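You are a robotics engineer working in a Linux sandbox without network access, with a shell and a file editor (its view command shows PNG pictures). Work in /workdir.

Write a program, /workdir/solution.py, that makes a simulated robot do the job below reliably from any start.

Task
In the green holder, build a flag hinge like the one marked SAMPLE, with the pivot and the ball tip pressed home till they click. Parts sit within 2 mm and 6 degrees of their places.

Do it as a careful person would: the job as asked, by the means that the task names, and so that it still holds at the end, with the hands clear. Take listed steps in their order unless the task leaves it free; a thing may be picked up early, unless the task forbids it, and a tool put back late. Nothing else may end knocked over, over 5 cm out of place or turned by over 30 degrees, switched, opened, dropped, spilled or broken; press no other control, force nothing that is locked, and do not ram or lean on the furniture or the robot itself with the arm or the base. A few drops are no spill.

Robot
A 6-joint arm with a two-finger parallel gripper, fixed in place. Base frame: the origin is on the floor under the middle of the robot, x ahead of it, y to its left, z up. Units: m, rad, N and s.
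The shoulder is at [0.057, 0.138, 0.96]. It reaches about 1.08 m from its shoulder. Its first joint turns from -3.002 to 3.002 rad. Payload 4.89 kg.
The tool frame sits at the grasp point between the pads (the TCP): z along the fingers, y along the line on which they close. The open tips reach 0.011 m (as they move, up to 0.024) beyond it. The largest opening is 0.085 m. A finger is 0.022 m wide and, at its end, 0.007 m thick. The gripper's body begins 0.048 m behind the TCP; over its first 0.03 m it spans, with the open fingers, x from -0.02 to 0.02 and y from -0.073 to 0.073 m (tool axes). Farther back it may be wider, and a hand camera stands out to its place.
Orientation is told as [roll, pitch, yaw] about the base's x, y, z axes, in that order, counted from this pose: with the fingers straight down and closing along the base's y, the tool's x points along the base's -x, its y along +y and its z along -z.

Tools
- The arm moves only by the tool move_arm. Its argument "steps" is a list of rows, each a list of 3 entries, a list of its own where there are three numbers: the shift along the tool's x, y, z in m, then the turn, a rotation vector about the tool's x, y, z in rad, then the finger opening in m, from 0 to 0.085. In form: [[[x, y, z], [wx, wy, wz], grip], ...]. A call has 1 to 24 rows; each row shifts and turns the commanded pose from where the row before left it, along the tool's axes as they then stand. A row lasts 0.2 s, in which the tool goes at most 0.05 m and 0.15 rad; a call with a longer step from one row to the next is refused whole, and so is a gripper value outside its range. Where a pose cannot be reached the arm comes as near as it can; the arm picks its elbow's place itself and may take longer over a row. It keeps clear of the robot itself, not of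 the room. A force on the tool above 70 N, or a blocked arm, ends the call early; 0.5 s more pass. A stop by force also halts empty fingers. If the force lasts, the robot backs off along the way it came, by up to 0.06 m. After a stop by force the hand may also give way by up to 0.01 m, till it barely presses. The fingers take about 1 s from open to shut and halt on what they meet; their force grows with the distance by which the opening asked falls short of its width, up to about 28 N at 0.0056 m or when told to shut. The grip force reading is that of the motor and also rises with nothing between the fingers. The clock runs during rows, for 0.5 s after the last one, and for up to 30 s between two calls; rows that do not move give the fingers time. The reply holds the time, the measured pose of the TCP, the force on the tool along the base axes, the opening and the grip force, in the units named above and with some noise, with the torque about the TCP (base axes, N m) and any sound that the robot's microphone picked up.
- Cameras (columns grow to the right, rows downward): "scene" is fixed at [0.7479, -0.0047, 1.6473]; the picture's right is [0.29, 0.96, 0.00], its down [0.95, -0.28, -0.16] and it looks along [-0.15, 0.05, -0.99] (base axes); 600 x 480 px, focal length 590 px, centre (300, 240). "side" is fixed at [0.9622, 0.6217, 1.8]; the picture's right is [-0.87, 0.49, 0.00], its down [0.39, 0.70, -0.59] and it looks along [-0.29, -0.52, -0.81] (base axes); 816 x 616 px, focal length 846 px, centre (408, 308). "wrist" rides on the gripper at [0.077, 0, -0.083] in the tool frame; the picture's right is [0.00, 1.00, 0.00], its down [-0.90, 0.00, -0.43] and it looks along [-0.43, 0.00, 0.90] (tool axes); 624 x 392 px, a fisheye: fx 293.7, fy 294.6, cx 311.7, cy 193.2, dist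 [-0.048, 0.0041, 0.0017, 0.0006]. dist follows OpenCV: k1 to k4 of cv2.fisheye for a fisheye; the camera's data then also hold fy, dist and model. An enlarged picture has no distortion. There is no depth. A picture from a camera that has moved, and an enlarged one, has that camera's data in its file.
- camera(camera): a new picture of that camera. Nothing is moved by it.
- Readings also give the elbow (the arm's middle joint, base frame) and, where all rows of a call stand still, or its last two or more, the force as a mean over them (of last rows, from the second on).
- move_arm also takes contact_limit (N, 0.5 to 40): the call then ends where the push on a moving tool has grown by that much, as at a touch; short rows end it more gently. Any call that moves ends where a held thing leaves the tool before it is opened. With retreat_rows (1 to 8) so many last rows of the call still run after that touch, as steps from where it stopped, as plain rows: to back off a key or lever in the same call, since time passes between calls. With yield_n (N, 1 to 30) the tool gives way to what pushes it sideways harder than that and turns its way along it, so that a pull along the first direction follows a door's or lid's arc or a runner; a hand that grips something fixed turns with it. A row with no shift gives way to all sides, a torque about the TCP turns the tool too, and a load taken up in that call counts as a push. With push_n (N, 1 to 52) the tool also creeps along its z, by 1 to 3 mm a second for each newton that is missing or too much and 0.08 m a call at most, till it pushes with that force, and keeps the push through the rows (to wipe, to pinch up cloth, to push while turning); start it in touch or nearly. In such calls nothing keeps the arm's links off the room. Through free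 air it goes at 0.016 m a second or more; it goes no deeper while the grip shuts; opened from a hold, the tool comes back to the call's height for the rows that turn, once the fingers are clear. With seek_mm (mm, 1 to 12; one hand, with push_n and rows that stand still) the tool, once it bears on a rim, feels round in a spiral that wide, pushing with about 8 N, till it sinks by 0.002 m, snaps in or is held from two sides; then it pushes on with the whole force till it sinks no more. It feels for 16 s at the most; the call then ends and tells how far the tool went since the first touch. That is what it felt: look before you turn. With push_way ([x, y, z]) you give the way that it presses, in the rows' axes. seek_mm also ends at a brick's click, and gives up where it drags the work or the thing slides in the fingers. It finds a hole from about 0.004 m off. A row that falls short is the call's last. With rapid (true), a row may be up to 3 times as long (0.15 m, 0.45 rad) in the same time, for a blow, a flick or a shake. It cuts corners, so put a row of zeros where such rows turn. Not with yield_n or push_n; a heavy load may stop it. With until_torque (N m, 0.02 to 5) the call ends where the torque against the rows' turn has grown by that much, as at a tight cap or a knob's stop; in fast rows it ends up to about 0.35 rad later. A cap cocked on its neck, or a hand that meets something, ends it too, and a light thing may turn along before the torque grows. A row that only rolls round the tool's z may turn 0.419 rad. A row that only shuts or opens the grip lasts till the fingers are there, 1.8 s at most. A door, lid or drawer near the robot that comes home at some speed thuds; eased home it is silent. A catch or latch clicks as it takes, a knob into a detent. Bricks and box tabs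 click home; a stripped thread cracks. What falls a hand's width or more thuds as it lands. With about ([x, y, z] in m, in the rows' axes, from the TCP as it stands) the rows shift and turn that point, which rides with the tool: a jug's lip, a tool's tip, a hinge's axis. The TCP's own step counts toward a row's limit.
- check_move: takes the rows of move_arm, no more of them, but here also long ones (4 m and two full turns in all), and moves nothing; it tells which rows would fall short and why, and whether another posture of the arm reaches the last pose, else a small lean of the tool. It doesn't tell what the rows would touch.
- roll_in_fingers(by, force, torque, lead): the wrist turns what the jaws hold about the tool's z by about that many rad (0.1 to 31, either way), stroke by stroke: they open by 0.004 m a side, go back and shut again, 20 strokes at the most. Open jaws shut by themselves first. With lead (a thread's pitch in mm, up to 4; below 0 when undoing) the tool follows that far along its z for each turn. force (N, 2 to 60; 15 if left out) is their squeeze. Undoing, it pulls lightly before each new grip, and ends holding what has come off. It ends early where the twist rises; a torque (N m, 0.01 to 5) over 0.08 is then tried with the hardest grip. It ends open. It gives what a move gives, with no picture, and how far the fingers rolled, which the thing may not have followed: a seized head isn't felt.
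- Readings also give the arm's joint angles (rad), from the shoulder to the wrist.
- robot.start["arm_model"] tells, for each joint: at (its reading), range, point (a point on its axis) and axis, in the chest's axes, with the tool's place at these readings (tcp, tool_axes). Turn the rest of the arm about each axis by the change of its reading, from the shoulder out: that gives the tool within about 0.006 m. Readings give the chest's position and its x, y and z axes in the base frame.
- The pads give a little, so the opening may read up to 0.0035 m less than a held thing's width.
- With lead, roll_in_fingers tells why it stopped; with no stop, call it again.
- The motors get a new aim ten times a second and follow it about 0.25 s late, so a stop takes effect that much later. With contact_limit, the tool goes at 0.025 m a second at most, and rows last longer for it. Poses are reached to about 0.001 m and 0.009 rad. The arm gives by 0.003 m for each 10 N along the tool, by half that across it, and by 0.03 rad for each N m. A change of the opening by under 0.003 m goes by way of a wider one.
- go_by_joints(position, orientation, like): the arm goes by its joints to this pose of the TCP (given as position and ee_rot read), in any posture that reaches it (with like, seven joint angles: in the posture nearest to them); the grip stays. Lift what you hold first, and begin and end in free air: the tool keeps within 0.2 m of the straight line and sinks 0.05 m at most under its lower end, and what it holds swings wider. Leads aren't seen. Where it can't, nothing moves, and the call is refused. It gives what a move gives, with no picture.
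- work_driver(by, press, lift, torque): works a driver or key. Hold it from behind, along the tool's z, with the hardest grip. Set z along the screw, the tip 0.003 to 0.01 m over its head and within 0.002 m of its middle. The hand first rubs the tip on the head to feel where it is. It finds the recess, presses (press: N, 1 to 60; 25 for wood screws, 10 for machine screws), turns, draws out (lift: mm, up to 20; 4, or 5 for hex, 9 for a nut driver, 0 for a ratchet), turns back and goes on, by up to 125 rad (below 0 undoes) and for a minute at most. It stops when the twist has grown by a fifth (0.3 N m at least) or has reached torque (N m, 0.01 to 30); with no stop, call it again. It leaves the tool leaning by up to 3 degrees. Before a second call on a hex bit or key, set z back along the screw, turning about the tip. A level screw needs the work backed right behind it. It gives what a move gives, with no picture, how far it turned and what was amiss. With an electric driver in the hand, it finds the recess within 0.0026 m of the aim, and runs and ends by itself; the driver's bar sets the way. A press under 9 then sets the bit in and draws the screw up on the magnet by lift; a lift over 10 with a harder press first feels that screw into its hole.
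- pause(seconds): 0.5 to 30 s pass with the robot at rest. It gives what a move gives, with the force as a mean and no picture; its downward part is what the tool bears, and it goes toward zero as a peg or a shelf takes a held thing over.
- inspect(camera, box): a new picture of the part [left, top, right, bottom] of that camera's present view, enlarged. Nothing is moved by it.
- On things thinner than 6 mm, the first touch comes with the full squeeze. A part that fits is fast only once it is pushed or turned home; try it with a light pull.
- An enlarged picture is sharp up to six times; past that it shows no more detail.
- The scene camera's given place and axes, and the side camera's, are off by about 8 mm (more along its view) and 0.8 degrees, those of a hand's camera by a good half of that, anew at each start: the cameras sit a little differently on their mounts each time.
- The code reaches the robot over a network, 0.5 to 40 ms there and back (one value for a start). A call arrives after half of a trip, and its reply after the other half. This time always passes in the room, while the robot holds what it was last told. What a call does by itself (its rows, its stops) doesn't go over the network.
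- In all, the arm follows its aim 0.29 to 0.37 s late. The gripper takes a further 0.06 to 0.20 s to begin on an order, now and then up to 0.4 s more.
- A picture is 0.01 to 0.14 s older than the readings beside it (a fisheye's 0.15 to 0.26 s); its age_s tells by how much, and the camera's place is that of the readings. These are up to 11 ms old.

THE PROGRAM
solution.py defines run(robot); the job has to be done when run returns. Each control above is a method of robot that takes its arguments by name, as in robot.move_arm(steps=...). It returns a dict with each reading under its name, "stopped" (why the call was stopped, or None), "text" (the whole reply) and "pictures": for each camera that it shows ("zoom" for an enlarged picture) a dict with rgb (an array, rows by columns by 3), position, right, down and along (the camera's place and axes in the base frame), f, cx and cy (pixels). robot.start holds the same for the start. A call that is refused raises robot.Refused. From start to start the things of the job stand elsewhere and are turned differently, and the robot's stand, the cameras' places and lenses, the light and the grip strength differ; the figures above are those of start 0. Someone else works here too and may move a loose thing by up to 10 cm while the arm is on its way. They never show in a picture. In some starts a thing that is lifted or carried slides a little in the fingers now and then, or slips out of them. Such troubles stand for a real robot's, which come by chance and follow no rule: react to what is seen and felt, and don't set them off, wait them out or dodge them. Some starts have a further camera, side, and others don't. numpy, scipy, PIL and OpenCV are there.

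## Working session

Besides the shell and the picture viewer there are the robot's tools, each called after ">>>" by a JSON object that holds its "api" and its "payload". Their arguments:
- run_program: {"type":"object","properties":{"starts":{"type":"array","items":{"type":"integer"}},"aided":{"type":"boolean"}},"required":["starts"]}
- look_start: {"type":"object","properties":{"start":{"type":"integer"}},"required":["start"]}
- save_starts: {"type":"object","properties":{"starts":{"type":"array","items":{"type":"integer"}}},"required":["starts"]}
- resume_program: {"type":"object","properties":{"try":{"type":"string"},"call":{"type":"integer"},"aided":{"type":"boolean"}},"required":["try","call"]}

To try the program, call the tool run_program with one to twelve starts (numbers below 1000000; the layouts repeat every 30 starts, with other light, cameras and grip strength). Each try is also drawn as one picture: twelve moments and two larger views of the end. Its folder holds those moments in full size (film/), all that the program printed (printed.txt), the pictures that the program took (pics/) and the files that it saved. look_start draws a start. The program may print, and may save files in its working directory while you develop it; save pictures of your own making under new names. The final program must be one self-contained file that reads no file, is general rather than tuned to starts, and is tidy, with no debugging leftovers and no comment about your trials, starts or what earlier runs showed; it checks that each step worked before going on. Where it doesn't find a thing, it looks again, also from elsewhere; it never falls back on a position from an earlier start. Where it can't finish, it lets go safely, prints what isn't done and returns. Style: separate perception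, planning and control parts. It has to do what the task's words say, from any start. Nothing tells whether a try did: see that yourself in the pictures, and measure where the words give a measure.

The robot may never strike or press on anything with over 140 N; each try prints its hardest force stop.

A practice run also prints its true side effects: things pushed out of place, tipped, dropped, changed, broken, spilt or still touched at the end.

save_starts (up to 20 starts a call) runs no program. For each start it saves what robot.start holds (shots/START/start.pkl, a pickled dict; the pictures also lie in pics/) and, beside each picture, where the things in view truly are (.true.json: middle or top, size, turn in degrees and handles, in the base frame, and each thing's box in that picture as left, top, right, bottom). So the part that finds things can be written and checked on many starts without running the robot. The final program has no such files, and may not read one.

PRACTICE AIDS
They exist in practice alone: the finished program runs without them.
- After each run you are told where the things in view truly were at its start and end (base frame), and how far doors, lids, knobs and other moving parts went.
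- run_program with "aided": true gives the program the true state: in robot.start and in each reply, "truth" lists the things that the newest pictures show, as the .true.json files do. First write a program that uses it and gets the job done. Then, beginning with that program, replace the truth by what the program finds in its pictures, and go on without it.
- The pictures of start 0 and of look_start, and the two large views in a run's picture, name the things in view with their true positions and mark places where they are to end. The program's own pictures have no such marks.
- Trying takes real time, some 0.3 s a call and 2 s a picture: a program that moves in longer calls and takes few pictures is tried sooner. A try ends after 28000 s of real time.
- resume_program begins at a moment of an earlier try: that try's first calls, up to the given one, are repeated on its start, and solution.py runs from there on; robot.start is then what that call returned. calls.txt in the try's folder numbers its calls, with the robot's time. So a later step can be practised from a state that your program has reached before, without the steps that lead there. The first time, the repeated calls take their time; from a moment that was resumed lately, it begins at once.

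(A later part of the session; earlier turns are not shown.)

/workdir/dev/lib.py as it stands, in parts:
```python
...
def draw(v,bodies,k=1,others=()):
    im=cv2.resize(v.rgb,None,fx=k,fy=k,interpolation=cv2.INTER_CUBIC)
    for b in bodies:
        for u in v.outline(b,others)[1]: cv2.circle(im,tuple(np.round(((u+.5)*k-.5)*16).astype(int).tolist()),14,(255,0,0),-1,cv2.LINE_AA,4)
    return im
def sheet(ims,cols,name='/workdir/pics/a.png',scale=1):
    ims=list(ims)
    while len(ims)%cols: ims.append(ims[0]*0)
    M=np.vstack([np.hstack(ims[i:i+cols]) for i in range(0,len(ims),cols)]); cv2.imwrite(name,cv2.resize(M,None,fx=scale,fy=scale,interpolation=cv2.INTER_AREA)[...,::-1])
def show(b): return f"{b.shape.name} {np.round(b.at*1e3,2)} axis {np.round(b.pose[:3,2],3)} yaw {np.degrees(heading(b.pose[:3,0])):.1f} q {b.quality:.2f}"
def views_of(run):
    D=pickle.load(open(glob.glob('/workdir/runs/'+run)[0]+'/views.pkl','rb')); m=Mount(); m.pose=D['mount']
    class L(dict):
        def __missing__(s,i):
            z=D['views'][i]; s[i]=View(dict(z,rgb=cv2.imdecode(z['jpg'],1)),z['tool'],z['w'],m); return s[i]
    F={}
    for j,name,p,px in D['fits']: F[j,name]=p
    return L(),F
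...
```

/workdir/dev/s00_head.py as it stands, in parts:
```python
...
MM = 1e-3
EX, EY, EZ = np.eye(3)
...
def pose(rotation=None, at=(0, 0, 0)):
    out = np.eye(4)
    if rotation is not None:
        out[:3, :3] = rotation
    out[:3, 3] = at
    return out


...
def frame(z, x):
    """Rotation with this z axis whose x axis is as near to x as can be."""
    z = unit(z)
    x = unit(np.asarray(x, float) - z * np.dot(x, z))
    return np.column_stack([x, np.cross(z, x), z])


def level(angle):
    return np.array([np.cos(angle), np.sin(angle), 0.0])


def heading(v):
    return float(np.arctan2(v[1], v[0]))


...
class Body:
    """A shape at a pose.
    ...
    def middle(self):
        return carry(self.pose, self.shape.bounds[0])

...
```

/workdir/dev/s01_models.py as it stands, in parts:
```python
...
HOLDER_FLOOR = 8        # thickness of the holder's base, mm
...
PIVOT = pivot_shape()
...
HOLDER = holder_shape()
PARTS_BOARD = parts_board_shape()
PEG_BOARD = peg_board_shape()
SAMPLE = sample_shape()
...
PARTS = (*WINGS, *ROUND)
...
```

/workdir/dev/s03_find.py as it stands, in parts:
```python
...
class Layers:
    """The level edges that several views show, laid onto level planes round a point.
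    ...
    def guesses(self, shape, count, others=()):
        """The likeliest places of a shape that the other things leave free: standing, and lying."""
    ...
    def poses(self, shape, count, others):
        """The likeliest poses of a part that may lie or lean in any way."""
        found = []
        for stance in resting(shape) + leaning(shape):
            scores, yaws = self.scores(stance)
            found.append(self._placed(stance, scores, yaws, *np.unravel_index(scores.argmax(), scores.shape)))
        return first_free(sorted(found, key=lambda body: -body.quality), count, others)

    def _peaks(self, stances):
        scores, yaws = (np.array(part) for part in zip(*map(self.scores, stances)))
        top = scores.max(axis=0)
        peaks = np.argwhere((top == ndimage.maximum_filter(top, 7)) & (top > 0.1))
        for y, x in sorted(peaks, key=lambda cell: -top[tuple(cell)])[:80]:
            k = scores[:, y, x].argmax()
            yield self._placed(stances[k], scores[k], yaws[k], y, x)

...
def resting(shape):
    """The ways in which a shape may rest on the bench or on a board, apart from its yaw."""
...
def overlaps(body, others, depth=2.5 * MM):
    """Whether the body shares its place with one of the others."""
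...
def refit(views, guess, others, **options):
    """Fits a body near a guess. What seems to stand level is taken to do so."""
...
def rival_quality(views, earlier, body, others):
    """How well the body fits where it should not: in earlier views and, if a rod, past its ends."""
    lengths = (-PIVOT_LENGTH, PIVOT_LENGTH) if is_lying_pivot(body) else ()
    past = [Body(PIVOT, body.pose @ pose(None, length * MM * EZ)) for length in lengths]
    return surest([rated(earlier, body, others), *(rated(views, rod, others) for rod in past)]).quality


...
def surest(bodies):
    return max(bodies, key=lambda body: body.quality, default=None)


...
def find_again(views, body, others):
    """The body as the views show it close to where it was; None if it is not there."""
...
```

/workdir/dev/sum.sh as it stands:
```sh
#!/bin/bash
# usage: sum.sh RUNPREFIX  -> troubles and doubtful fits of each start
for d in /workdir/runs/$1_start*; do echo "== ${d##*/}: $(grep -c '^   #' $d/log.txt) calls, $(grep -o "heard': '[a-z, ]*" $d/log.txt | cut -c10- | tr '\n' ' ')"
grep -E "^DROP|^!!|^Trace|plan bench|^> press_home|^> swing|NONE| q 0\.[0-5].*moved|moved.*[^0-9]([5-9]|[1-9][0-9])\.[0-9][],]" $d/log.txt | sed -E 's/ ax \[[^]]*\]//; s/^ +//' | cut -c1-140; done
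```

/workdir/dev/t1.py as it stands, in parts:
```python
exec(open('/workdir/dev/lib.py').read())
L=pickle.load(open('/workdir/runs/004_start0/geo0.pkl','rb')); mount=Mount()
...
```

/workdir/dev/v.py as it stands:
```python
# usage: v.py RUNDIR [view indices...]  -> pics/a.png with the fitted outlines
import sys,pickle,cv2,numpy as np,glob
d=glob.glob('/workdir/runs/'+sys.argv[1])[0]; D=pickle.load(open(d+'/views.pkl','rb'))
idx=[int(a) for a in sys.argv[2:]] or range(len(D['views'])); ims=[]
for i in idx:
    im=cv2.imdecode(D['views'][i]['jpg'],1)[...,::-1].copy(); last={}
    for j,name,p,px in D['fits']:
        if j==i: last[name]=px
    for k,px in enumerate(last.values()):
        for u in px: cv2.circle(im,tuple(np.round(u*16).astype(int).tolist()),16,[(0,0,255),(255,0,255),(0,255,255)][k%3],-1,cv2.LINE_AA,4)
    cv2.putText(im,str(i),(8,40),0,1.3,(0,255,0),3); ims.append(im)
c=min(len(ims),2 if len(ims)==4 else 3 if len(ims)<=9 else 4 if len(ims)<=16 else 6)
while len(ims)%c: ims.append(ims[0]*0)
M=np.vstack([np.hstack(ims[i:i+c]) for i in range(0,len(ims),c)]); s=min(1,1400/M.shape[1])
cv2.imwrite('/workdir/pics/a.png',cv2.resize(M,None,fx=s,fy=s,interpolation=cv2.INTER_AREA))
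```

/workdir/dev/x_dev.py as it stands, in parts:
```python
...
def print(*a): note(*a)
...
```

```bash
cd /workdir; dev/sum.sh 044; grep -H -m1 "  sample " runs/044_*/log.txt | cut -c1-200; grep -c "^> look_closer" runs/044_*/log.txt; grep -H "plan goal" runs/044_start{3403,2033,144}/log.txt | cut -c1-140
```

```text
== 044_start144: 249 calls, snap snap 
find_held [22]  pivot [905.1, -15.3, 847.7] yaw -135.0 q 0.55 moved [-3.6, 2.3, -2.9] 4deg
== 044_start1547: 226 calls, snap snap 
== 044_start2033: 223 calls, snap snap 
== 044_start3310: 943 calls, 
!! the arm was stopped on its way: stopped in row 17: the held thing left the tool; the commanded pose is now the measured one
find_over [24, 25] NONE pivot [908.2, 134.0, 767.3] yaw -88.5 q 0.27 moved [-1.8, -0.6, -2.7] 20deg
find_over [31, 32] NONE pivot [919.4, 368.3, 762.5] yaw -104.7 q 0.22 moved [1.0, 5.7, 1.7] 22deg
plan bench cost 1.45 snug True tool z [0.0, -0.0, -1.0] y [-0.83, -0.55, -0.0] 1.7s
plan bench cost 1.45 snug True tool z [-0.0, 0.0, -1.0] y [-0.83, -0.55, 0.0] 1.8s
find_held [43]  pivot [902.6, 140.3, 849.0] yaw 44.7 q 0.60 moved [-6.0, 5.0, -0.1] 4deg
find_held [44]  pivot [902.2, 141.8, 849.1] yaw 45.1 q 0.52 moved [-7.1, 5.9, -0.7] 6deg
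find_over [45, 46] NONE pivot [909.7, 133.4, 762.0] yaw -89.9 q 0.28 moved [-0.3, -1.2, -8.0] 1deg
!! the pivot is not seen in the hinge
find_over [49, 50] NONE pivot [909.8, 133.1, 761.7] yaw -89.8 q 0.28 moved [-0.2, -1.5, -8.3] 1deg
find_over [56, 57] NONE pivot [918.4, 367.6, 766.2] yaw -104.3 q 0.19 moved [0.6, 5.3, 4.7] 23deg
find_over [69, 70] NONE pivot [919.0, 368.1, 763.6] yaw -104.4 q 0.21 moved [1.2, 5.7, 2.1] 23deg
find_over [82, 83] NONE pivot [917.8, 368.0, 767.8] yaw -104.2 q 0.20 moved [0.0, 5.6, 6.3] 23deg
find_again [90]  washer [876.7, 392.7, 765.8] yaw -114.1 q 0.67 moved [1.3, 5.1, -4.2] 2deg
find_over [94, 95] NONE washer [909.8, 135.0, 801.0] yaw -84.4 q 0.63 moved [-0.1, 0.4, -2.9] 6deg
!! the washer is not seen in the hinge
find_over [98, 99] NONE washer [910.0, 134.9, 800.9] yaw -92.6 q 0.60 moved [0.1, 0.3, -3.1] 3deg
find_over [137, 138]  ball race [911.1, 133.2, 851.6] yaw -83.5 q 0.85 moved [1.2, -1.5, 44.7] 24deg
> press_home ball race [911.1, 133.2, 851.6] yaw -83.5 q 0.85 ball race [909.9, 134.6, 807.0] ax [-0.001, 0.001, 1.0] yaw -89.9 q 0.00
!! the ball race sticks on the pivot
find_over [141, 142] NONE ball race [910.0, 135.2, 796.5] yaw -92.0 q 0.61 moved [0.1, 0.6, -10.4] 2deg
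find_again [148, 149, 150] NONE ball race [918.9, 102.5, 772.0] yaw -80.9 q 0.44 moved [-0.3, -0.6, 1.2] 3deg
find_again [151, 152, 153]  ball race [923.5, 122.8, 772.6] yaw 87.4 q 0.49 moved [-0.3, -1.2, 1.7] 1deg
find_again [173, 174, 175] NONE ball race [928.7, 124.9, 754.8] yaw 26.5 q 0.36 moved [0.0, -0.2, -0.0] 3deg
find_over [180, 181]  washer [911.6, 132.1, 848.6] yaw -98.9 q 0.96 moved [1.7, -2.5, 33.6] 43deg
> press_home washer [911.6, 132.1, 848.6] yaw -98.9 q 0.96 washer [909.9, 134.6, 815.0] ax [-0.001, 0.001, 1.0] yaw -89.9 q 0.00
!! the arm was stopped while pushing: stopped in row 4: the held thing left the tool; the commanded pose is now the measured one
find_over [184, 185] NONE washer [910.1, 133.4, 843.4] yaw -92.3 q 0.49 moved [0.2, -1.2, 28.4] 28deg
find_over [223, 224] NONE long wing [903.5, 133.1, 817.7] yaw 102.3 q 0.10 moved [-6.4, -1.6, -0.2] 21deg
!! the long wing is not seen in the hinge
find_over [227, 228] NONE long wing [912.8, 135.8, 827.3] yaw 92.0 q 0.13 moved [2.8, 1.2, 9.4] 23deg
plan bench cost 2.00 snug True tool z [0.01, 0.03, -1.0] y [-0.96, 0.27, -0.0] 4.1s
plan bench cost 1.78 snug True tool z [0.0, 0.0, -1.0] y [-0.96, 0.28, -0.0] 4.0s
!! the fingers met something beside the long wing
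find_over [239, 240] NONE long wing [909.0, 136.1, 813.0] yaw 88.9 q 0.11 moved [-0.9, 1.4, -5.0] 1deg
plan bench cost 1.78 snug True tool z [0.01, 0.03, -1.0] y [-0.96, 0.28, -0.0] 4.2s
plan bench cost 1.78 snug True tool z [0.0, 0.0, -1.0] y [-0.96, 0.28, 0.0] 4.3s
!! the fingers met something beside the long wing
find_over [251, 252] NONE long wing [903.8, 132.1, 820.3] yaw 88.9 q 0.10 moved [-6.1, -2.6, 2.3] 20deg
plan bench cost 1.78 snug True tool z [0.01, 0.03, -1.0] y [-0.96, 0.27, -0.0] 4.2s
plan bench cost 1.78 snug True tool z [0.0, 0.0, -1.0] y [-0.96, 0.28, 0.0] 4.2s
!! the fingers met something beside the long wing
find_over [263, 264] NONE long wing [910.5, 129.9, 822.9] yaw 90.2 q 0.13 moved [0.6, -4.7, 5.0] 24deg
plan bench cost 1.78 snug True tool z [0.01, 0.03, -1.0] y [-0.96, 0.28, 0.0] 4.2s
plan bench cost 1.78 snug True tool z [0.0, 0.0, -1.0] y [-0.96, 0.28, 0.0] 4.2s
!! the fingers met something beside the long wing
find_over [275, 276] NONE long wing [909.1, 131.9, 827.2] yaw 91.0 q 0.13 moved [-0.9, -2.7, 9.2] 23deg
plan bench cost 1.78 snug True tool z [0.01, 0.03, -1.0] y [-0.96, 0.27, -0.0] 4.2s
plan bench cost 1.78 snug True tool z [0.0, 0.0, -1.0] y [-0.96, 0.28, -0.0] 4.1s
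!! the fingers met something beside the long wing
find_over [287, 288] NONE long wing [914.5, 133.8, 823.4] yaw 89.6 q 0.12 moved [4.6, -0.9, 5.5] 23deg
plan bench cost 1.78 snug True tool z [0.01, 0.03, -1.0] y [-0.96, 0.28, -0.0] 4.0s
plan bench cost 1.78 snug True tool z [0.0, 0.0, -1.0] y [-0.96, 0.28, -0.0] 4.0s
!! the fingers met something beside the long wing
find_over [299, 300] NONE long wing [909.1, 131.9, 826.0] yaw 91.4 q 0.15 moved [-0.8, -2.8, 8.1] 23deg
plan bench cost 2.00 snug True tool z [0.01, 0.03, -1.0] y [-0.96, 0.27, -0.0] 4.3s
plan bench cost 1.78 snug True tool z [0.0, 0.0, -1.0] y [-0.96, 0.28, 0.0] 4.2s
!! the fingers met something beside the long wing
find_over [311, 312] NONE long wing [912.4, 130.7, 827.5] yaw 87.8 q 0.11 moved [2.5, -3.9, 9.6] 23deg
plan bench cost 2.00 snug True tool z [0.01, 0.03, -1.0] y [-0.96, 0.27, 0.0] 4.2s
plan bench cost 1.78 snug True tool z [0.0, 0.0, -1.0] y [-0.96, 0.28, 0.0] 4.4s
!! the fingers met something beside the long wing
find_over [323, 324] NONE long wing [908.7, 132.4, 827.6] yaw 91.5 q 0.14 moved [-1.3, -2.3, 9.7] 23deg
plan bench cost 2.00 snug True tool z [0.01, 0.03, -1.0] y [-0.96, 0.27, 0.0] 4.2s
plan bench cost 1.78 snug True tool z [0.0, 0.0, -1.0] y [-0.96, 0.28, 0.0] 4.3s
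!! the fingers met something beside the long wing
find_over [335, 336] NONE long wing [903.5, 132.9, 819.3] yaw 92.9 q 0.10 moved [-6.4, -1.8, 1.4] 18deg
plan bench cost 2.00 snug True tool z [0.01, 0.03, -1.0] y [-0.96, 0.27, 0.0] 4.3s
plan bench cost 1.78 snug True tool z [0.0, 0.0, -1.0] y [-0.96, 0.28, 0.0] 4.2s
!! the fingers met something beside the long wing
find_over [347, 348] NONE long wing [908.5, 132.5, 827.8] yaw 91.6 q 0.14 moved [-1.4, -2.1, 9.9] 23deg
plan bench cost 2.00 snug True tool z [0.01, 0.03, -1.0] y [-0.96, 0.27, 0.0] 4.3s
plan bench cost 1.78 snug True tool z [0.0, 0.0, -1.0] y [-0.96, 0.28, 0.0] 4.3s
!! the fingers met something beside the long wing
== 044_start3403: 229 calls, snap snap 
== 044_start3434: 255 calls, snap snap 
!! the arm was stopped on its way: stopped in row 7: the held thing left the tool; the commanded pose is now the measured one
find_over [16, 17] NONE short wing [915.2, -65.0, 759.4] yaw -92.9 q 0.29 moved [5.2, 0.3, 1.1] 27deg
== 044_start3496: 234 calls, snap snap 
find_held [22]  pivot [858.5, -63.8, 830.2] yaw -104.9 q 0.70 moved [-1.0, 1.1, -19.7] 0deg
runs/044_start144/log.txt:       sample [1030.6, -137.3, 749.1] ax [0.003, -0.002, 1.0] yaw -89.7 q 0.52
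runs/044_start1547/log.txt:       sample [1030.2, -138.4, 751.3] ax [0.0, -0.006, 1.0] yaw -90.9 q 0.62
runs/044_start2033/log.txt:       sample [1033.7, -189.3, 745.1] ax [0.003, -0.001, 1.0] yaw -89.4 q 0.58
runs/044_start3310/log.txt:       sample [1031.4, 10.6, 747.7] ax [0.005, -0.004, 1.0] yaw -89.3 q 0.61
runs/044_start3403/log.txt:       sample [1080.1, -38.4, 750.2] ax [0.014, -0.008, 1.0] yaw -89.2 q 0.72
runs/044_start3434/log.txt:       sample [1033.6, -189.0, 746.6] ax [0.005, -0.004, 1.0] yaw -89.2 q 0.67
runs/044_start3496/log.txt:       sample [985.5, -189.3, 747.0] ax [-0.007, -0.005, 1.0] yaw -90.2 q 0.59
runs/044_start144/log.txt:0
runs/044_start1547/log.txt:0
runs/044_start2033/log.txt:0
runs/044_start3310/log.txt:25
runs/044_start3403/log.txt:0
runs/044_start3434/log.txt:0
runs/044_start3496/log.txt:0
runs/044_start3403/log.txt:      plan goal cost 0.00 snug False tool z [-0.0, -0.0, -1.0] y [-0.91, 0.41, 0.0] 0.2s
runs/044_start3403/log.txt:      plan goal cost 0.30 snug False tool z [0.11, 0.11, -0.99] y [-0.73, 0.68, -0.01] 1.4s
runs/044_start3403/log.txt:      plan goal cost 0.30 snug False tool z [0.13, -0.07, -0.99] y [0.48, 0.88, 0.0] 2.7s
runs/044_start3403/log.txt:      plan goal cost 0.30 snug False tool z [0.12, 0.09, -0.99] y [-0.59, 0.81, 0.0] 2.7s
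runs/044_start3403/log.txt:      plan goal cost 0.30 snug False tool z [0.14, -0.05, -0.99] y [0.34, 0.94, 0.0] 2.6s
runs/044_start3403/log.txt:      plan goal cost 0.82 snug False tool z [0.16, 0.19, -0.97] y [-0.85, 0.53, -0.04] 0.2s
runs/044_start3403/log.txt:      plan goal cost 0.30 snug False tool z [0.08, -0.12, -0.99] y [0.83, 0.55, -0.0] 0.8s
runs/044_start2033/log.txt:      plan goal cost 0.00 snug False tool z [0.0, -0.0, -1.0] y [-0.93, 0.37, -0.0] 0.2s
runs/044_start2033/log.txt:      plan goal cost 0.00 snug False tool z [0.02, 0.0, -1.0] y [-0.83, 0.55, -0.01] 0.3s
runs/044_start2033/log.txt:      plan goal cost 0.00 snug False tool z [0.0, 0.0, -1.0] y [0.78, 0.62, 0.0] 0.7s
runs/044_start2033/log.txt:      plan goal cost 0.00 snug False tool z [-0.0, 0.0, -1.0] y [-0.87, 0.5, 0.0] 0.8s
runs/044_start2033/log.txt:      plan goal cost 0.00 snug False tool z [0.0, 0.0, -1.0] y [0.36, 0.93, 0.0] 0.8s
runs/044_start2033/log.txt:      plan goal cost 0.82 snug False tool z [0.04, -0.35, -0.94] y [-0.99, -0.16, 0.02] 0.1s
runs/044_start2033/log.txt:      plan goal cost 0.30 snug False tool z [0.02, 0.15, -0.99] y [0.99, -0.14, -0.0] 0.7s
runs/044_start144/log.txt:      plan goal cost 0.30 snug False tool z [0.16, 0.05, -0.99] y [-0.32, 0.95, -0.0] 0.1s
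runs/044_start144/log.txt:      plan goal cost 0.00 snug False tool z [0.0, 0.0, -1.0] y [0.48, 0.88, 0.0] 0.1s
runs/044_start144/log.txt:      plan goal cost 0.00 snug False tool z [0.0, 0.0, -1.0] y [-0.95, -0.31, -0.0] 0.7s
runs/044_start144/log.txt:      plan goal cost 0.00 snug False tool z [-0.0, 0.0, -1.0] y [0.45, 0.89, -0.0] 0.7s
runs/044_start144/log.txt:      plan goal cost 0.00 snug False tool z [0.0, 0.0, -1.0] y [-0.81, 0.59, 0.0] 0.9s
runs/044_start144/log.txt:      plan goal cost 0.00 snug False tool z [-0.0, -0.0, -1.0] y [-0.8, 0.6, -0.0] 0.7s
runs/044_start144/log.txt:      plan goal cost 0.00 snug False tool z [0.03, 0.06, -1.0] y [0.92, -0.4, 0.01] 0.2s
runs/044_start144/log.txt:      plan goal cost 0.00 snug False tool z [-0.0, -0.0, -1.0] y [1.0, 0.02, -0.0] 0.6s
```

```bash
cd /workdir; awk '/> approach pivot/{n++} n>=2' runs/044_start3310/log.txt | awk '/find_over \[49/{exit} {print}' | grep -v " view " | cut -c1-170
```

```text
> approach pivot [912.0, 227.0, 755.5] ax [0.553, -0.833, 0.001] yaw 33.6 q 0.90
      plan bench cost 1.45 snug True tool z [0.0, -0.0, -1.0] y [-0.83, -0.55, -0.0] 1.7s
> stand_off pivot [912.0, 227.0, 755.5] ax [0.553, -0.833, 0.001] yaw 33.6 q 0.90
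   #96 t196.2 [12]  p[929.2, 201.5, 864.5] F[0.09, 0.29, 0.07] w0.0347 g0.0  
> check_surroundings
      find_again [36]  pivot [912.0, 227.0, 755.5] ax [0.553, -0.832, -0.025] yaw 33.9 q 0.87 moved [0.0, -0.0, -0.0] 2deg
      find_again [37]  pivot [912.2, 226.8, 755.9] ax [0.554, -0.833, -0.003] yaw 33.6 q 0.93 moved [0.2, -0.2, 0.4] 0deg
      plan bench cost 1.45 snug True tool z [-0.0, 0.0, -1.0] y [-0.83, -0.55, 0.0] 1.8s
> stand_off pivot [912.2, 226.8, 755.9] ax [0.554, -0.833, -0.003] yaw 33.6 q 0.90
   #99 t200.7 [5]  p[929.4, 199.8, 796.5] F[0.09, 0.31, -0.62] w0.0347 g0.1  
      find_again [37, 38]  pivot [912.3, 226.8, 755.6] ax [0.554, -0.833, 0.0] yaw 33.6 q 0.91 moved [0.1, -0.0, -0.3] 0deg
< approach 5s
> pick_up pivot [912.3, 226.8, 755.6] ax [0.554, -0.833, 0.0] yaw 33.6 q 0.90
   #101 t202.8 [4]  p[928.4, 200.8, 788.4] F[-0.1, -0.13, -0.07] w0.0151 g0.1  
   #102 t204.2 [4]  p[929.3, 199.9, 790.5] F[0.3, 0.32, 0.2] w0.0151 g0.1  
   #103 t205.7 [4]  p[929.5, 200.4, 789.0] F[0.06, -0.06, -0.09] w0.0151 g0.1  
   #104 t207.6 [6] push_n=5 p[929.7, 200.4, 776.0] F[0.22, 0.26, 0.02] w0.0151 g0.1  
   #105 t208.7 [2] push_n=2.5 p[929.6, 200.2, 774.2] F[-0.17, -0.29, 0.08] w0.0151 g0.1  
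   #106 t209.7 [2] push_n=2.5 p[929.6, 200.3, 774.1] F[-0.61, 0.22, 2.18] w0.0151 g0.1  
   #107 t212.0 [4]  p[929.7, 200.2, 774.1] F[-0.75, 0.05, 3.9] w0.0097 g44.5  
   #108 t214.1 [7]  p[929.3, 200.1, 807.8] F[0.17, -0.03, -0.71] w0.0097 g44.5  
> set_down
> line_up
   #109 t217.8 [15]  p[756.2, 190.3, 818.8] F[0.06, -0.03, -0.68] w0.0097 g45.3  
> measure_held
      find_held [39]  pivot [743.2, 219.5, 800.2] ax [0.499, -0.866, 0.003] yaw 29.9 q 0.88 moved [-0.1, -0.1, -0.5] 0deg
   #111 t220.5 [5]  p[756.9, 192.3, 777.8] F[0.03, -0.32, -0.48] w0.0097 g45.1  
   #112 t222.0 [4]  p[756.9, 190.7, 779.6] F[-0.28, -0.1, -0.67] w0.0097 g44.5  
   #113 t223.2 [3] push_n=2.5 p[757.0, 190.7, 775.9] F[0.02, -0.01, -0.49] w0.0097 g44.2  
   #114 t224.3 [2] push_n=2.5 p[757.0, 190.7, 775.5] F[-0.53, 0.09, 1.33] w0.0097 g44.3  
   #115 t225.4 [2] push_n=2.5 p[757.0, 190.7, 775.5] F[-0.36, 0.1, 2.79] w0.0097 g44.6  
> release pivot [743.7, 219.9, 755.0] ax [0.5, -0.866, 0.0] yaw 30.0 q 0.00
   #116 t227.2 [4]  p[757.3, 190.7, 775.9] F[0.44, 0.46, 2.95] w0.0195 g0.2  
   #117 t228.9 [5]  p[756.7, 191.3, 797.1] F[-0.2, 0.17, -0.08] w0.0195 g0.0  
< add_next 6s
> add_next
> approach pivot [743.7, 219.9, 755.0] ax [0.5, -0.866, 0.0] yaw 30.0 q 0.00
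      plan goal cost 1.78 snug True tool z [-0.28, 0.49, -0.83] y [-0.87, -0.5, 0.0] 0.2s
> stand_off pivot [743.7, 219.9, 755.0] ax [0.5, -0.866, 0.0] yaw 30.0 q 0.00
   #118 t233.3 [17]  p[810.2, 104.2, 866.5] F[0.58, -0.3, -0.36] w0.0355 g0.0  
> check_surroundings
      find_again [40]  long wing [779.0, 78.5, 750.6] ax [-0.053, 0.022, 0.998] yaw 159.6 q 0.83 moved [0.1, 0.3, -1.0] 0deg
      find_again [40]  pivot [748.3, 223.4, 754.4] ax [0.496, -0.868, -0.003] yaw 29.7 q 0.91 moved [4.6, 3.6, -0.6] 0deg
      find_again [41]  pivot [748.6, 223.0, 754.5] ax [0.496, -0.868, 0.001] yaw 29.7 q 0.92 moved [0.3, -0.5, -0.6] 0deg
      plan goal cost 1.78 snug True tool z [-0.28, 0.49, -0.83] y [-0.87, -0.5, -0.0] 0.2s
> stand_off pivot [748.6, 223.0, 754.5] ax [0.496, -0.868, 0.001] yaw 29.7 q 0.00
   #121 t236.9 [6]  p[789.7, 147.2, 797.8] F[0.07, -0.02, -0.33] w0.0355 g0.1  
      find_again [41, 42]  pivot [748.8, 222.6, 754.8] ax [0.496, -0.868, 0.002] yaw 29.7 q 0.92 moved [0.2, -0.3, 0.3] 0deg
> pick_up pivot [748.8, 222.6, 754.8] ax [0.496, -0.868, 0.002] yaw 29.7 q 0.00
   #123 t239.1 [4]  p[790.1, 151.9, 790.2] F[-0.01, -0.06, -0.1] w0.0145 g0.0  
   #124 t240.6 [4]  p[790.0, 151.8, 792.5] F[-0.02, -0.02, 0.01] w0.0145 g0.0  
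   #125 t242.0 [4]  p[789.4, 151.2, 789.0] F[-0.12, 0.01, 0.09] w0.0145 g0.0  
   #126 t244.1 [7] push_n=5 p[785.7, 158.2, 777.0] F[0.07, 0.1, 0.2] w0.0145 g0.0  
   #127 t245.2 [2] push_n=2.5 p[784.9, 159.0, 775.9] F[-0.04, -0.44, 1.17] w0.0145 g0.0  
   #128 t246.2 [2] push_n=2.5 p[784.9, 158.9, 775.9] F[0.49, -0.45, 2.08] w0.0145 g0.0  
   #129 t248.3 [4]  p[784.6, 159.4, 776.2] F[-0.09, -0.25, 3.36] w0.0098 g44.7  
   #130 t250.4 [7]  p[785.4, 158.8, 810.4] F[0.01, 0.03, -0.33] w0.0098 g44.1  
> set_down
> line_up
   #131 t255.9 [24]  p[893.4, 150.0, 921.9] F[0.24, -0.21, -0.35] w0.0098 g44.8  
> measure_held
      find_held [43]  pivot [902.6, 140.3, 849.0] ax [0.058, -0.053, 0.997] yaw 44.7 q 0.60 moved [-6.0, 5.0, -0.1] 4deg
   #133 t258.7 [5]  p[898.1, 148.0, 880.5] F[0.24, 0.11, -0.38] w0.0098 g44.3  
   #134 t260.2 [4]  p[896.2, 148.5, 882.0] F[-0.12, 0.03, -0.58] w0.0098 g44.9  
   #135 t264.4 [18] push_n=5 p[896.0, 148.8, 875.4] F[0.1, 0.07, 3.71] w0.0098 g45.3  
   #136 t268.1 [15] push_n=5 p[896.2, 148.8, 875.4] F[-0.13, 0.21, 4.34] w0.0098 g44.8  
   #137 t270.4 [8]  p[895.6, 149.4, 921.3] F[-0.18, -0.09, -0.72] w0.0098 g44.7  
> measure_held
      find_held [44]  pivot [902.2, 141.8, 849.1] ax [0.074, -0.062, 0.995] yaw 45.1 q 0.52 moved [-7.1, 5.9, -0.7] 6deg
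> line_up
   #139 t273.1 [5]  p[897.9, 145.0, 878.3] F[0.1, -0.03, -0.32] w0.0098 g44.9  
   #140 t274.6 [4]  p[899.0, 146.4, 880.3] F[-0.11, 0.22, -0.59] w0.0098 g44.6  
   #141 t276.0 [4]  p[897.9, 146.3, 879.3] F[0.17, 0.01, -0.46] w0.0098 g45.1  
   #142 t280.1 [17] push_n=5 p[898.4, 146.4, 844.5] F[0.46, -0.63, -0.23] w0.0098 g45.1  
   #143 t281.2 [2] push_n=5 p[898.6, 146.4, 842.5] F[1.26, -1.06, 1.05] w0.0098 g44.7  
   #144 t282.4 [3] push_n=2.5 p[898.5, 146.4, 842.4] F[1.14, -1.03, 1.67] w0.0098 g44.9  
> press
   #145 t284.3 [6] push_n=8 p[898.1, 146.5, 842.1] F[0.16, -0.41, 6.62] w0.0098 g45.1  
   #146 t286.2 [6] push_n=12 p[897.6, 146.6, 841.8] F[-0.1, -0.18, 10.51] w0.0098 g44.6  
   #147 t288.0 [6] push_n=15 p[897.9, 145.5, 825.8] F[0.27, -2.35, 5.77] w0.0098 g44.3  
   #148 t289.5 [4] push_n=2 p[898.3, 145.3, 826.0] F[0.51, -3.52, 3.92] w0.0098 g45.0  
> release pivot [910.0, 134.6, 770.0] ax [-0.001, 0.001, 1.0] yaw 45.1 q 0.00
   #149 t291.2 [4]  p[898.2, 146.5, 825.1] F[-0.01, -0.43, 0.24] w0.0195 g0.0  
   #150 t293.5 [8]  p[898.9, 147.1, 906.9] F[-0.13, 0.22, 0.0] w0.0195 g0.0  
> review
   #151 t299.0 [24]  p[884.4, 113.5, 960.6] F[0.4, 0.3, -1.0] w0.0195 g0.0  
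   #152 t300.1 [2]  p[884.5, 113.6, 960.7] F[0.03, 0.0, -0.3] w0.0195 g0.1  
   #154 t304.5 [18]  p[885.3, 154.3, 960.9] F[0.09, 0.12, -0.1] w0.0195 g0.1  
      find_over [45, 46] NONE pivot [909.7, 133.4, 762.0] ax [-0.007, 0.022, 1.0] yaw -89.9 q 0.28 moved [-0.3, -1.2, -8.0] 1deg
< review 4s
!! the pivot is not seen in the hinge
Mishap: the pivot is not seen in the hinge.
> take_bearings
> clear_hand
   #156 t309.8 [4]  p[885.3, 154.4, 960.9] F[-0.02, 0.01, -0.15] w0.0294 g0.1  
> check_base
   #157 t311.5 [5]  p[885.3, 135.4, 919.4] F[0.09, -0.2, -0.3] w0.0294 g0.1  
   #159 t315.8 [18]  p[885.2, 96.1, 920.0] F[-0.03, 0.36, -0.03] w0.0294 g0.1  
> review
   #161 t317.6 [5]  p[885.4, 114.5, 960.5] F[-0.05, 0.23, 0.12] w0.0294 g0.1  
   #163 t322.0 [18]  p[886.7, 154.8, 960.7] F[-0.09, -0.12, 0.05] w0.0294 g0.0  
```

```bash
cd /workdir; python dev/v.py 044_start3310 38 39 42 43 44 45 46 53 54
```

```text
(no output)
```

View /workdir/pics/a.png

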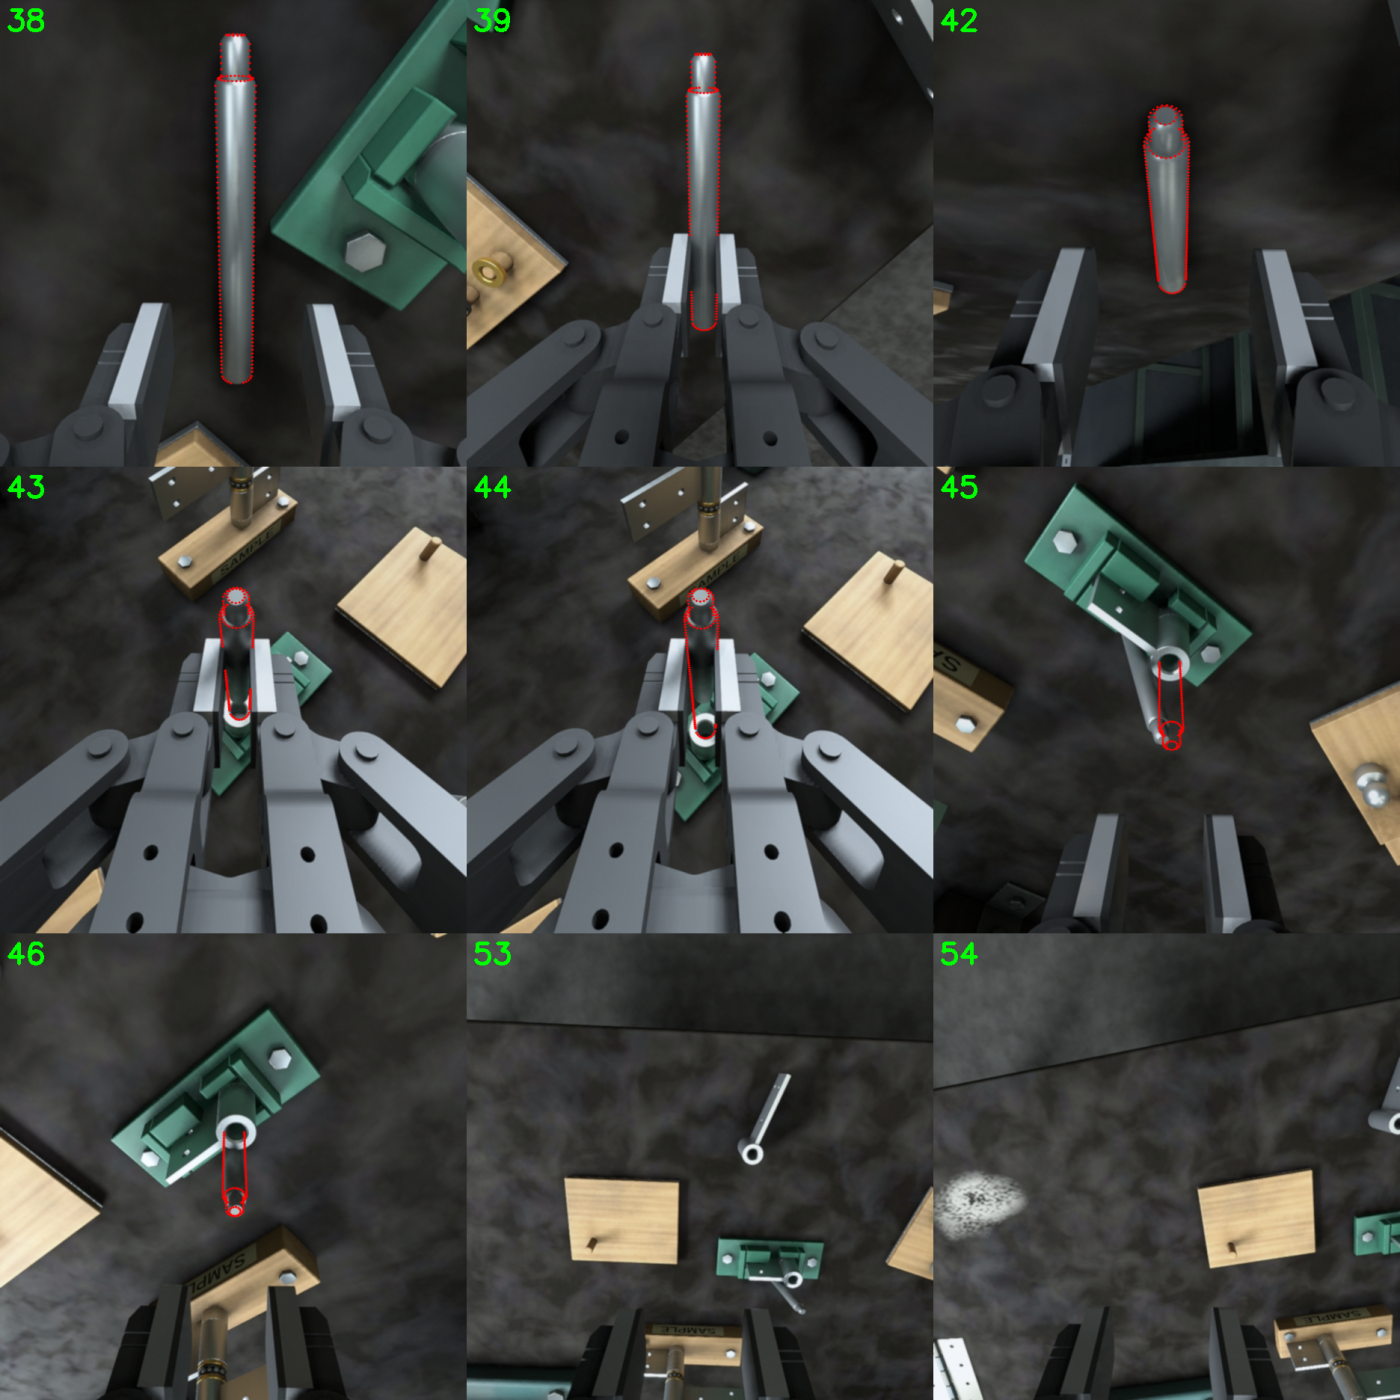

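```bash
cd /workdir; awk '/find_over \[227/{n=1} n' runs/044_start3310/log.txt | awk '/find_over \[239/{exit} {print}' | grep -v " view " | cut -c1-170 | tail -42; python dev/v.py 044_start3310 234 235 236; cat > /tmp/c1.py <<'E'
exec(open('/workdir/dev/lib.py').read())
V,F=views_of('044_start3310')
log=open('/workdir/runs/044_start3310/log.txt').read()
S={s.name:s for s in (HOLDER,SAMPLE,PARTS_BOARD,PEG_BOARD,*PARTS)}
def parse(l):
    m=re.match(r'\s*([a-z ]+) (\[.*?\]) ax (\[.*?\]) yaw (\S+)',l); return Body(S[m[1]],pose(frame(eval(m[3]),level(np.radians(float(m[4])))),np.array(eval(m[2]))*MM))
i=log.index('find_over [56, 57]'); seg=log[i:log.index('find_over [69, 70]')]
things=[parse(l) for l in seg.split('\n') if re.match(r'       [a-z]',l)]
print([l[:130] for l in log[i:log.index('find_again [90]')].split('\n') if l.startswith('> look_closer')])
holder=things[0]; first=[V[i] for i in range(8,13)]
centre = holder.at - 0.06 * level(heading(holder.at)) - HOLDER_FLOOR * MM * EZ
views=[V[i] for i in range(51,56)]
L=Layers(views, centre, np.abs(holder.pose[:2, :2]) @ [0.58, 0.3], first)
for g in L.guesses(PIVOT,8,things): print(show(g),g.middle*1e3)
print('all peaks')
for g in list(L._peaks([b for b in resting(PIVOT) if abs(b.pose[2,2])<0.7]))[:12]: print(show(g),g.middle*1e3,overlaps(g,things,4*MM))
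E
python /tmp/c1.py
```

```text
       ball tip [908.3, 315.1, 761.2] ax [0.0, 0.001, 1.0] yaw -113.1 q 0.70
       short wing [910.0, 134.6, 758.0] ax [-0.001, 0.001, 1.0] yaw -89.9 q 0.00
       pivot [910.0, 134.6, 770.0] ax [-0.001, 0.001, 1.0] yaw -89.9 q 0.00
       washer [909.9, 134.6, 804.0] ax [-0.001, 0.001, 1.0] yaw -89.9 q 0.00
       ball race [909.9, 134.6, 807.0] ax [-0.001, 0.001, 1.0] yaw -89.9 q 0.00
       washer [909.9, 134.6, 815.0] ax [-0.001, 0.001, 1.0] yaw -89.9 q 0.00
< search 8s
< take_stock 9s
< take_bearings 13s
> add_next
> approach long wing [894.1, 212.8, 759.3] ax [0.273, 0.961, 0.027] yaw 164.0 q 0.77
      plan bench cost 2.00 snug True tool z [0.01, 0.03, -1.0] y [-0.96, 0.27, -0.0] 4.1s
> stand_off long wing [894.1, 212.8, 759.3] ax [0.273, 0.961, 0.027] yaw 164.0 q 0.77
   #624 t1312.3 [21]  p[900.6, 231.6, 875.4] F[0.33, 0.06, -0.14] w0.0449 g0.2  
> check_surroundings
      find_again [234]  long wing [894.5, 213.2, 759.5] ax [0.278, 0.961, 0.015] yaw 163.8 q 0.83 moved [0.4, 0.4, 0.2] 1deg
      find_again [234]  ball tip [909.8, 317.3, 758.6] ax [-0.001, 0.0, 1.0] yaw -113.1 q 0.77 moved [1.5, 2.2, -2.6] 0deg
      find_again [235]  long wing [894.4, 213.3, 759.6] ax [0.279, 0.96, 0.003] yaw 163.8 q 0.94 moved [0.3, 0.4, 0.3] 1deg
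      plan bench cost 1.78 snug True tool z [0.0, 0.0, -1.0] y [-0.96, 0.28, -0.0] 4.0s
> stand_off long wing [894.4, 213.3, 759.6] ax [0.279, 0.96, 0.003] yaw 163.8 q 0.77
   #627 t1319.4 [5]  p[897.7, 227.1, 804.5] F[0.07, -0.01, -0.39] w0.0449 g0.1  
      find_again [235, 236]  long wing [894.6, 213.3, 759.8] ax [0.279, 0.96, 0.004] yaw 163.8 q 0.93 moved [0.2, 0.0, 0.2] 0deg
< approach 11s
> pick_up long wing [894.6, 213.3, 759.8] ax [0.279, 0.96, 0.004] yaw 163.8 q 0.77
   #629 t1321.9 [4]  p[898.7, 225.9, 798.4] F[-0.09, -0.09, 0.01] w0.0251 g0.1  
   #630 t1323.4 [4]  p[898.8, 226.1, 799.3] F[0.29, 0.18, -0.02] w0.0251 g0.0  
   #631 t1324.8 [4]  p[898.8, 226.1, 797.3] F[0.15, 0.0, -0.27] w0.0251 g0.1  
   #632 t1326.3 [4]  p[898.8, 226.2, 799.3] F[0.16, -0.16, 0.03] w0.0251 g0.1  
   #633 t1328.8 [9] push_n=5 p[898.6, 225.5, 784.4] F[-0.08, 0.01, 1.46] w0.0251 g0.4  
   #634 t1329.9 [2] push_n=5 p[898.7, 225.4, 784.4] F[-0.44, -0.22, 5.72] w0.0251 g0.6  
!! the fingers met something beside the long wing
Mishap: the fingers met something beside the long wing.
> take_bearings
> clear_hand
   #635 t1332.0 [4]  p[898.6, 225.5, 784.5] F[0.23, -0.22, -0.09] w0.0353 g0.0  
   #636 t1334.6 [10]  p[898.1, 226.8, 908.8] F[-0.14, 0.02, 0.18] w0.0353 g0.2  
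> check_base
   #637 t1336.9 [8]  p[886.7, 92.8, 919.7] F[0.08, 0.0, -0.09] w0.0353 g0.1  
   #639 t1341.3 [18]  p[885.0, 137.3, 920.3] F[0.21, -0.16, 0.08] w0.0353 g0.0  
> review
   #641 t1343.2 [5]  p[885.3, 190.6, 978.9] F[-0.36, 0.45, 0.4] w0.0353 g0.2  
   #643 t1347.6 [18]  p[885.8, 147.4, 979.4] F[0.06, -0.13, -0.14] w0.0353 g0.0  
['> look_closer pivot [877.8, 139.4, 760.0] ax [0.0, 0.0, 1.0] yaw 0.0 q 0.19', '> look_closer pivot [1007.6, 187.6, 765.0] ax [-0.758, -0.652, 0.0] yaw -49.3 q 0.18', '> look_closer pivot [909.8, -12.1, 765.0] ax [0.0, -1.0, 0.0] yaw 0.0 q 0.24', '> look_closer pivot [662.3, 709.7, 765.0] ax [-0.086, -0.996, 0.0] yaw -4.9 q 0.23', '> look_closer pivot [889.8, 175.9, 755.0] ax [0.0, -1.0, 0.0] yaw 0.0 q 0.19', '> look_closer pivot [662.3, 713.7, 765.0] ax [-0.086, -0.996, 0.0] yaw -4.9 q 0.25']
pivot [877.63 139.3  760.  ] axis [0. 0. 1.] yaw 0.0 q 0.19 [877.635 139.298 812.5  ]
pivot [971.63  93.3  760.  ] axis [0. 0. 1.] yaw 0.0 q 0.18 [971.635  93.298 812.5  ]
pivot [961.63 -50.7  760.  ] axis [0. 0. 1.] yaw 0.0 q 0.16 [961.635 -50.702 812.5  ]
pivot [887.63 123.3  750.  ] axis [0. 0. 1.] yaw 0.0 q 0.15 [887.635 123.298 802.5  ]
pivot [971.63 -24.7  760.  ] axis [0. 0. 1.] yaw 0.0 q 0.15 [971.635 -24.702 812.5  ]
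pivot [ 957.63 -302.7   750.  ] axis [0. 0. 1.] yaw 0.0 q 0.14 [ 957.635 -302.702  802.5  ]
pivot [973.63 -14.7  760.  ] axis [0. 0. 1.] yaw 0.0 q 0.14 [973.635 -14.702 812.5  ]
pivot [773.63 579.3  760.  ] axis [0. 0. 1.] yaw 0.0 q 0.14 [773.635 579.298 812.5  ]
pivot [1015.45  191.52  755.  ] axis [-0.758 -0.652  0.   ] yaw -49.3 q 0.18 [975.635 157.298 755.   ]
pivot [1007.45  187.52  765.  ] axis [-0.758 -0.652  0.   ] yaw -49.3 q 0.18 [967.635 153.298 765.   ]
pivot [918.39 110.82 755.  ] axis [0.786 0.619 0.   ] yaw 128.2 q 0.17 [959.635 143.298 755.   ]
pivot [988.24 165.97 765.  ] axis [-0.812 -0.584  0.   ] yaw -54.2 q 0.17 [945.635 135.298 765.   ]
pivot [885.12 183.6  765.  ] axis [ 0.086 -0.996  0.   ] yaw 4.9 q 0.16 [889.635 131.298 765.   ]
pivot [933.63 159.8  765.  ] axis [ 0. -1.  0.] yaw 0.0 q 0.16 [933.635 107.298 765.   ]
pivot [933.63 147.8  765.  ] axis [ 0. -1.  0.] yaw 0.0 q 0.16 [933.635  95.298 765.   ]
pivot [887.12 165.6  765.  ] axis [ 0.086 -0.996  0.   ] yaw 4.9 q 0.15 [891.635 113.298 765.   ]
all peaks
pivot [1107.63 -140.2   765.  ] axis [ 0. -1.  0.] yaw 0.0 q 0.20 [1107.635 -192.702  765.   ] False
pivot [1107.63 -112.2   765.  ] axis [ 0. -1.  0.] yaw 0.0 q 0.19 [1107.635 -164.702  765.   ] False
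pivot [1015.45  191.52  755.  ] axis [-0.758 -0.652  0.   ] yaw -49.3 q 0.18 [975.635 157.298 755.   ] False
pivot [1107.63 -126.2   765.  ] axis [ 0. -1.  0.] yaw 0.0 q 0.18 [1107.635 -178.702  765.   ] False
pivot [1117.63 -138.2   755.  ] axis [ 0. -1.  0.] yaw 0.0 q 0.18 [1117.635 -190.702  755.   ] False
pivot [1007.45  187.52  765.  ] axis [-0.758 -0.652  0.   ] yaw -49.3 q 0.18 [967.635 153.298 765.   ] False
pivot [1117.63 -124.2   755.  ] axis [ 0. -1.  0.] yaw 0.0 q 0.17 [1117.635 -176.702  755.   ] False
pivot [1117.63 -110.2   755.  ] axis [ 0. -1.  0.] yaw 0.0 q 0.17 [1117.635 -162.702  755.   ] False
pivot [915.63 -12.2  755.  ] axis [ 0. -1.  0.] yaw 0.0 q 0.17 [915.635 -64.702 755.   ] True
pivot [918.39 110.82 755.  ] axis [0.786 0.619 0.   ] yaw 128.2 q 0.17 [959.635 143.298 755.   ] False
pivot [988.24 165.97 765.  ] axis [-0.812 -0.584  0.   ] yaw -54.2 q 0.17 [945.635 135.298 765.   ] False
pivot [885.12 183.6  765.  ] axis [ 0.086 -0.996  0.   ] yaw 4.9 q 0.16 [889.635 131.298 765.   ] False
```

View /workdir/pics/a.png

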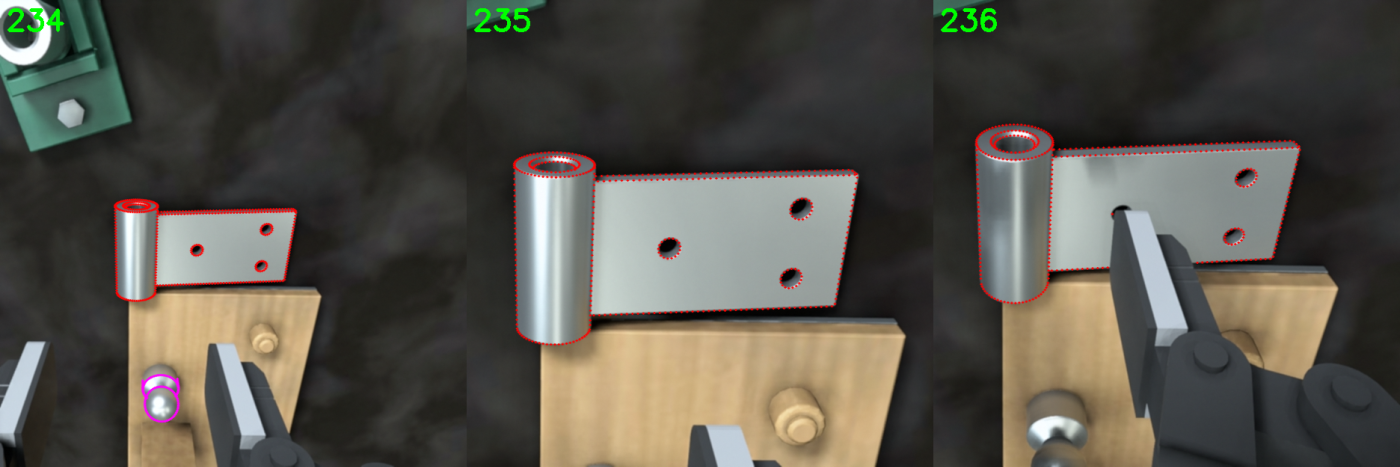

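```bash
cd /workdir; sed -n 114,135p dev/s01_models.py; cat > /tmp/c2.py <<'E'
exec(open('/tmp/c1.py').read().split("print([l[:130]")[0])
first=[V[i] for i in range(8,13)]; H=0.75
hint=parse('pivot [1007.6, 187.6, 765.0] ax [-0.758, -0.652, 0.0] yaw -49.3')
views=[V[i] for i in (61,62,63)]
centre, half = np.array([*hint.middle[:2], H]), hint.radius + 0.035
gs=[hint,*Layers(views,centre,half,first).poses(PIVOT,12,things)]; R=[]
for g in gs:
    b=surest([refit(views,g,things,reaches=(4,3,2,1.5)),refit(views,g,things)]); R.append(b)
    print(show(g),'->',show(b),'rival %.2f'%rival_quality(views,first,b,things),overlaps(b,things))
b=surest(R); f=find_again(views,b,things); print(f and show(f))
sheet([draw(v,[b],others=things) for v in views],3,scale=0.75)
E
python /tmp/c2.py
```

```text
@functools.lru_cache(maxsize=None)
def hand_shape(opening_mm):
    """The gripper with its camera and the last link of the arm, in the tool frame."""
    tip, half = finger_reach(opening_mm * MM) / MM, opening_mm / 2
    shape = Shape("hand")
    for side in (-1, 1):
        def across(inner, outer):
            return sorted((side * inner, side * outer))
        shape.block((-PAD, PAD), across(half, half + 7), (tip - 38, tip))
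        shape.block((-8, 8), across(half + 7, half + 13), (tip - 38, tip - 7))
        shape.block((-18, 18), across(half + 2, half + 29), (tip - 56, tip - 38))
    shape.block((-20, 20), (-58 - half * 0.4, 58 + half * 0.4), (-100, -48))
    shape.block((-55, -30), (-16, 16), (-126, -84)).block((38, 101), (-16, 16), (-132, -84))
    return shape.rod(40, -215, -100)


def hand(tool, opening):
    return Body(hand_shape(round(opening / MM)), tool)

pivot [1007.6  187.6  765. ] axis [-0.758 -0.652  0.   ] yaw -49.3 q 0.00 -> pivot [1004.76  187.96  763.6 ] axis [-0.729 -0.684  0.019] yaw -46.8 q 0.04 rival 0.05 False
pivot [928.1   87.96 762.21] axis [ 0.837 -0.082  0.54 ] yaw 84.4 q 0.37 -> pivot [926.29  89.74 762.21] axis [ 0.814 -0.077  0.576] yaw 84.6 q 0.05 rival 0.03 False
pivot [936.1   83.3  754.21] axis [0.837 0.082 0.54 ] yaw 95.6 q 0.35 -> pivot [935.12  79.85 755.67] axis [0.87  0.13  0.475] yaw 97.8 q 0.08 rival 0.12 False
pivot [1004.91   79.    818.68] axis [-0.74   0.24  -0.628] yaw -108.0 q 0.34 -> pivot [999.46  79.2  823.75] axis [-0.666  0.259 -0.699] yaw -109.7 q 0.08 rival 0.03 False
pivot [905.25 186.44 751.24] axis [-0.175  0.175  0.969] yaw -135.0 q 0.33 -> pivot [905.63 181.31 753.23] axis [-0.188  0.234  0.954] yaw -135.5 q 0.14 rival 0.08 False
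pivot [887.97 203.68 848.39] axis [-0.036  0.38  -0.924] yaw -174.5 q 0.32 -> pivot [888.11 203.73 847.57] axis [-0.089  0.368 -0.925] yaw -173.3 q 0.19 rival 0.00 False
pivot [893.67 135.88 856.39] axis [ 0.236  0.3   -0.924] yaw 141.8 q 0.32 -> pivot [892.41 135.86 862.64] axis [ 0.245  0.348 -0.905] yaw 142.3 q 0.11 rival 0.04 False
pivot [998.02  81.13 826.68] axis [-0.761  0.162 -0.628] yaw -102.0 q 0.31 -> pivot [998.47  78.98 824.6 ] axis [-0.775  0.206 -0.598] yaw -103.8 q 0.04 rival 0.04 False
pivot [905.04  70.26 761.41] axis [0.667 0.14  0.732] yaw 101.9 q 0.31 -> pivot [902.3   73.54 766.55] axis [0.749 0.089 0.656] yaw 99.1 q 0.07 rival 0.06 False
pivot [888.35 202.84 844.21] axis [ 0.299 -0.518 -0.801] yaw 30.0 q 0.31 -> pivot [888.77 201.25 841.64] axis [ 0.317 -0.514 -0.797] yaw 30.6 q 0.13 rival 0.06 False
pivot [888.06 184.13 765.  ] axis [ 0. -1.  0.] yaw 0.0 q 0.31 -> pivot [890.82 177.38 758.09] axis [ 0.002 -1.     0.025] yaw 0.1 q 0.58 rival 0.49 True
pivot [892.06 135.63 760.  ] axis [0. 0. 1.] yaw 0.0 q 0.29 -> pivot [890.88 131.77 756.88] axis [0.02  0.04  0.999] yaw -0.0 q 0.24 rival 0.06 False
pivot [911.49 157.2  752.4 ] axis [-0.218  0.427  0.878] yaw -153.0 q 0.29 -> pivot [911.58 151.89 753.34] axis [-0.219  0.478  0.85 ] yaw -153.6 q 0.11 rival 0.01 False
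pivot [891.01 176.17 756.33] axis [ 0.001 -0.999  0.033] yaw 0.1 q 0.65
```

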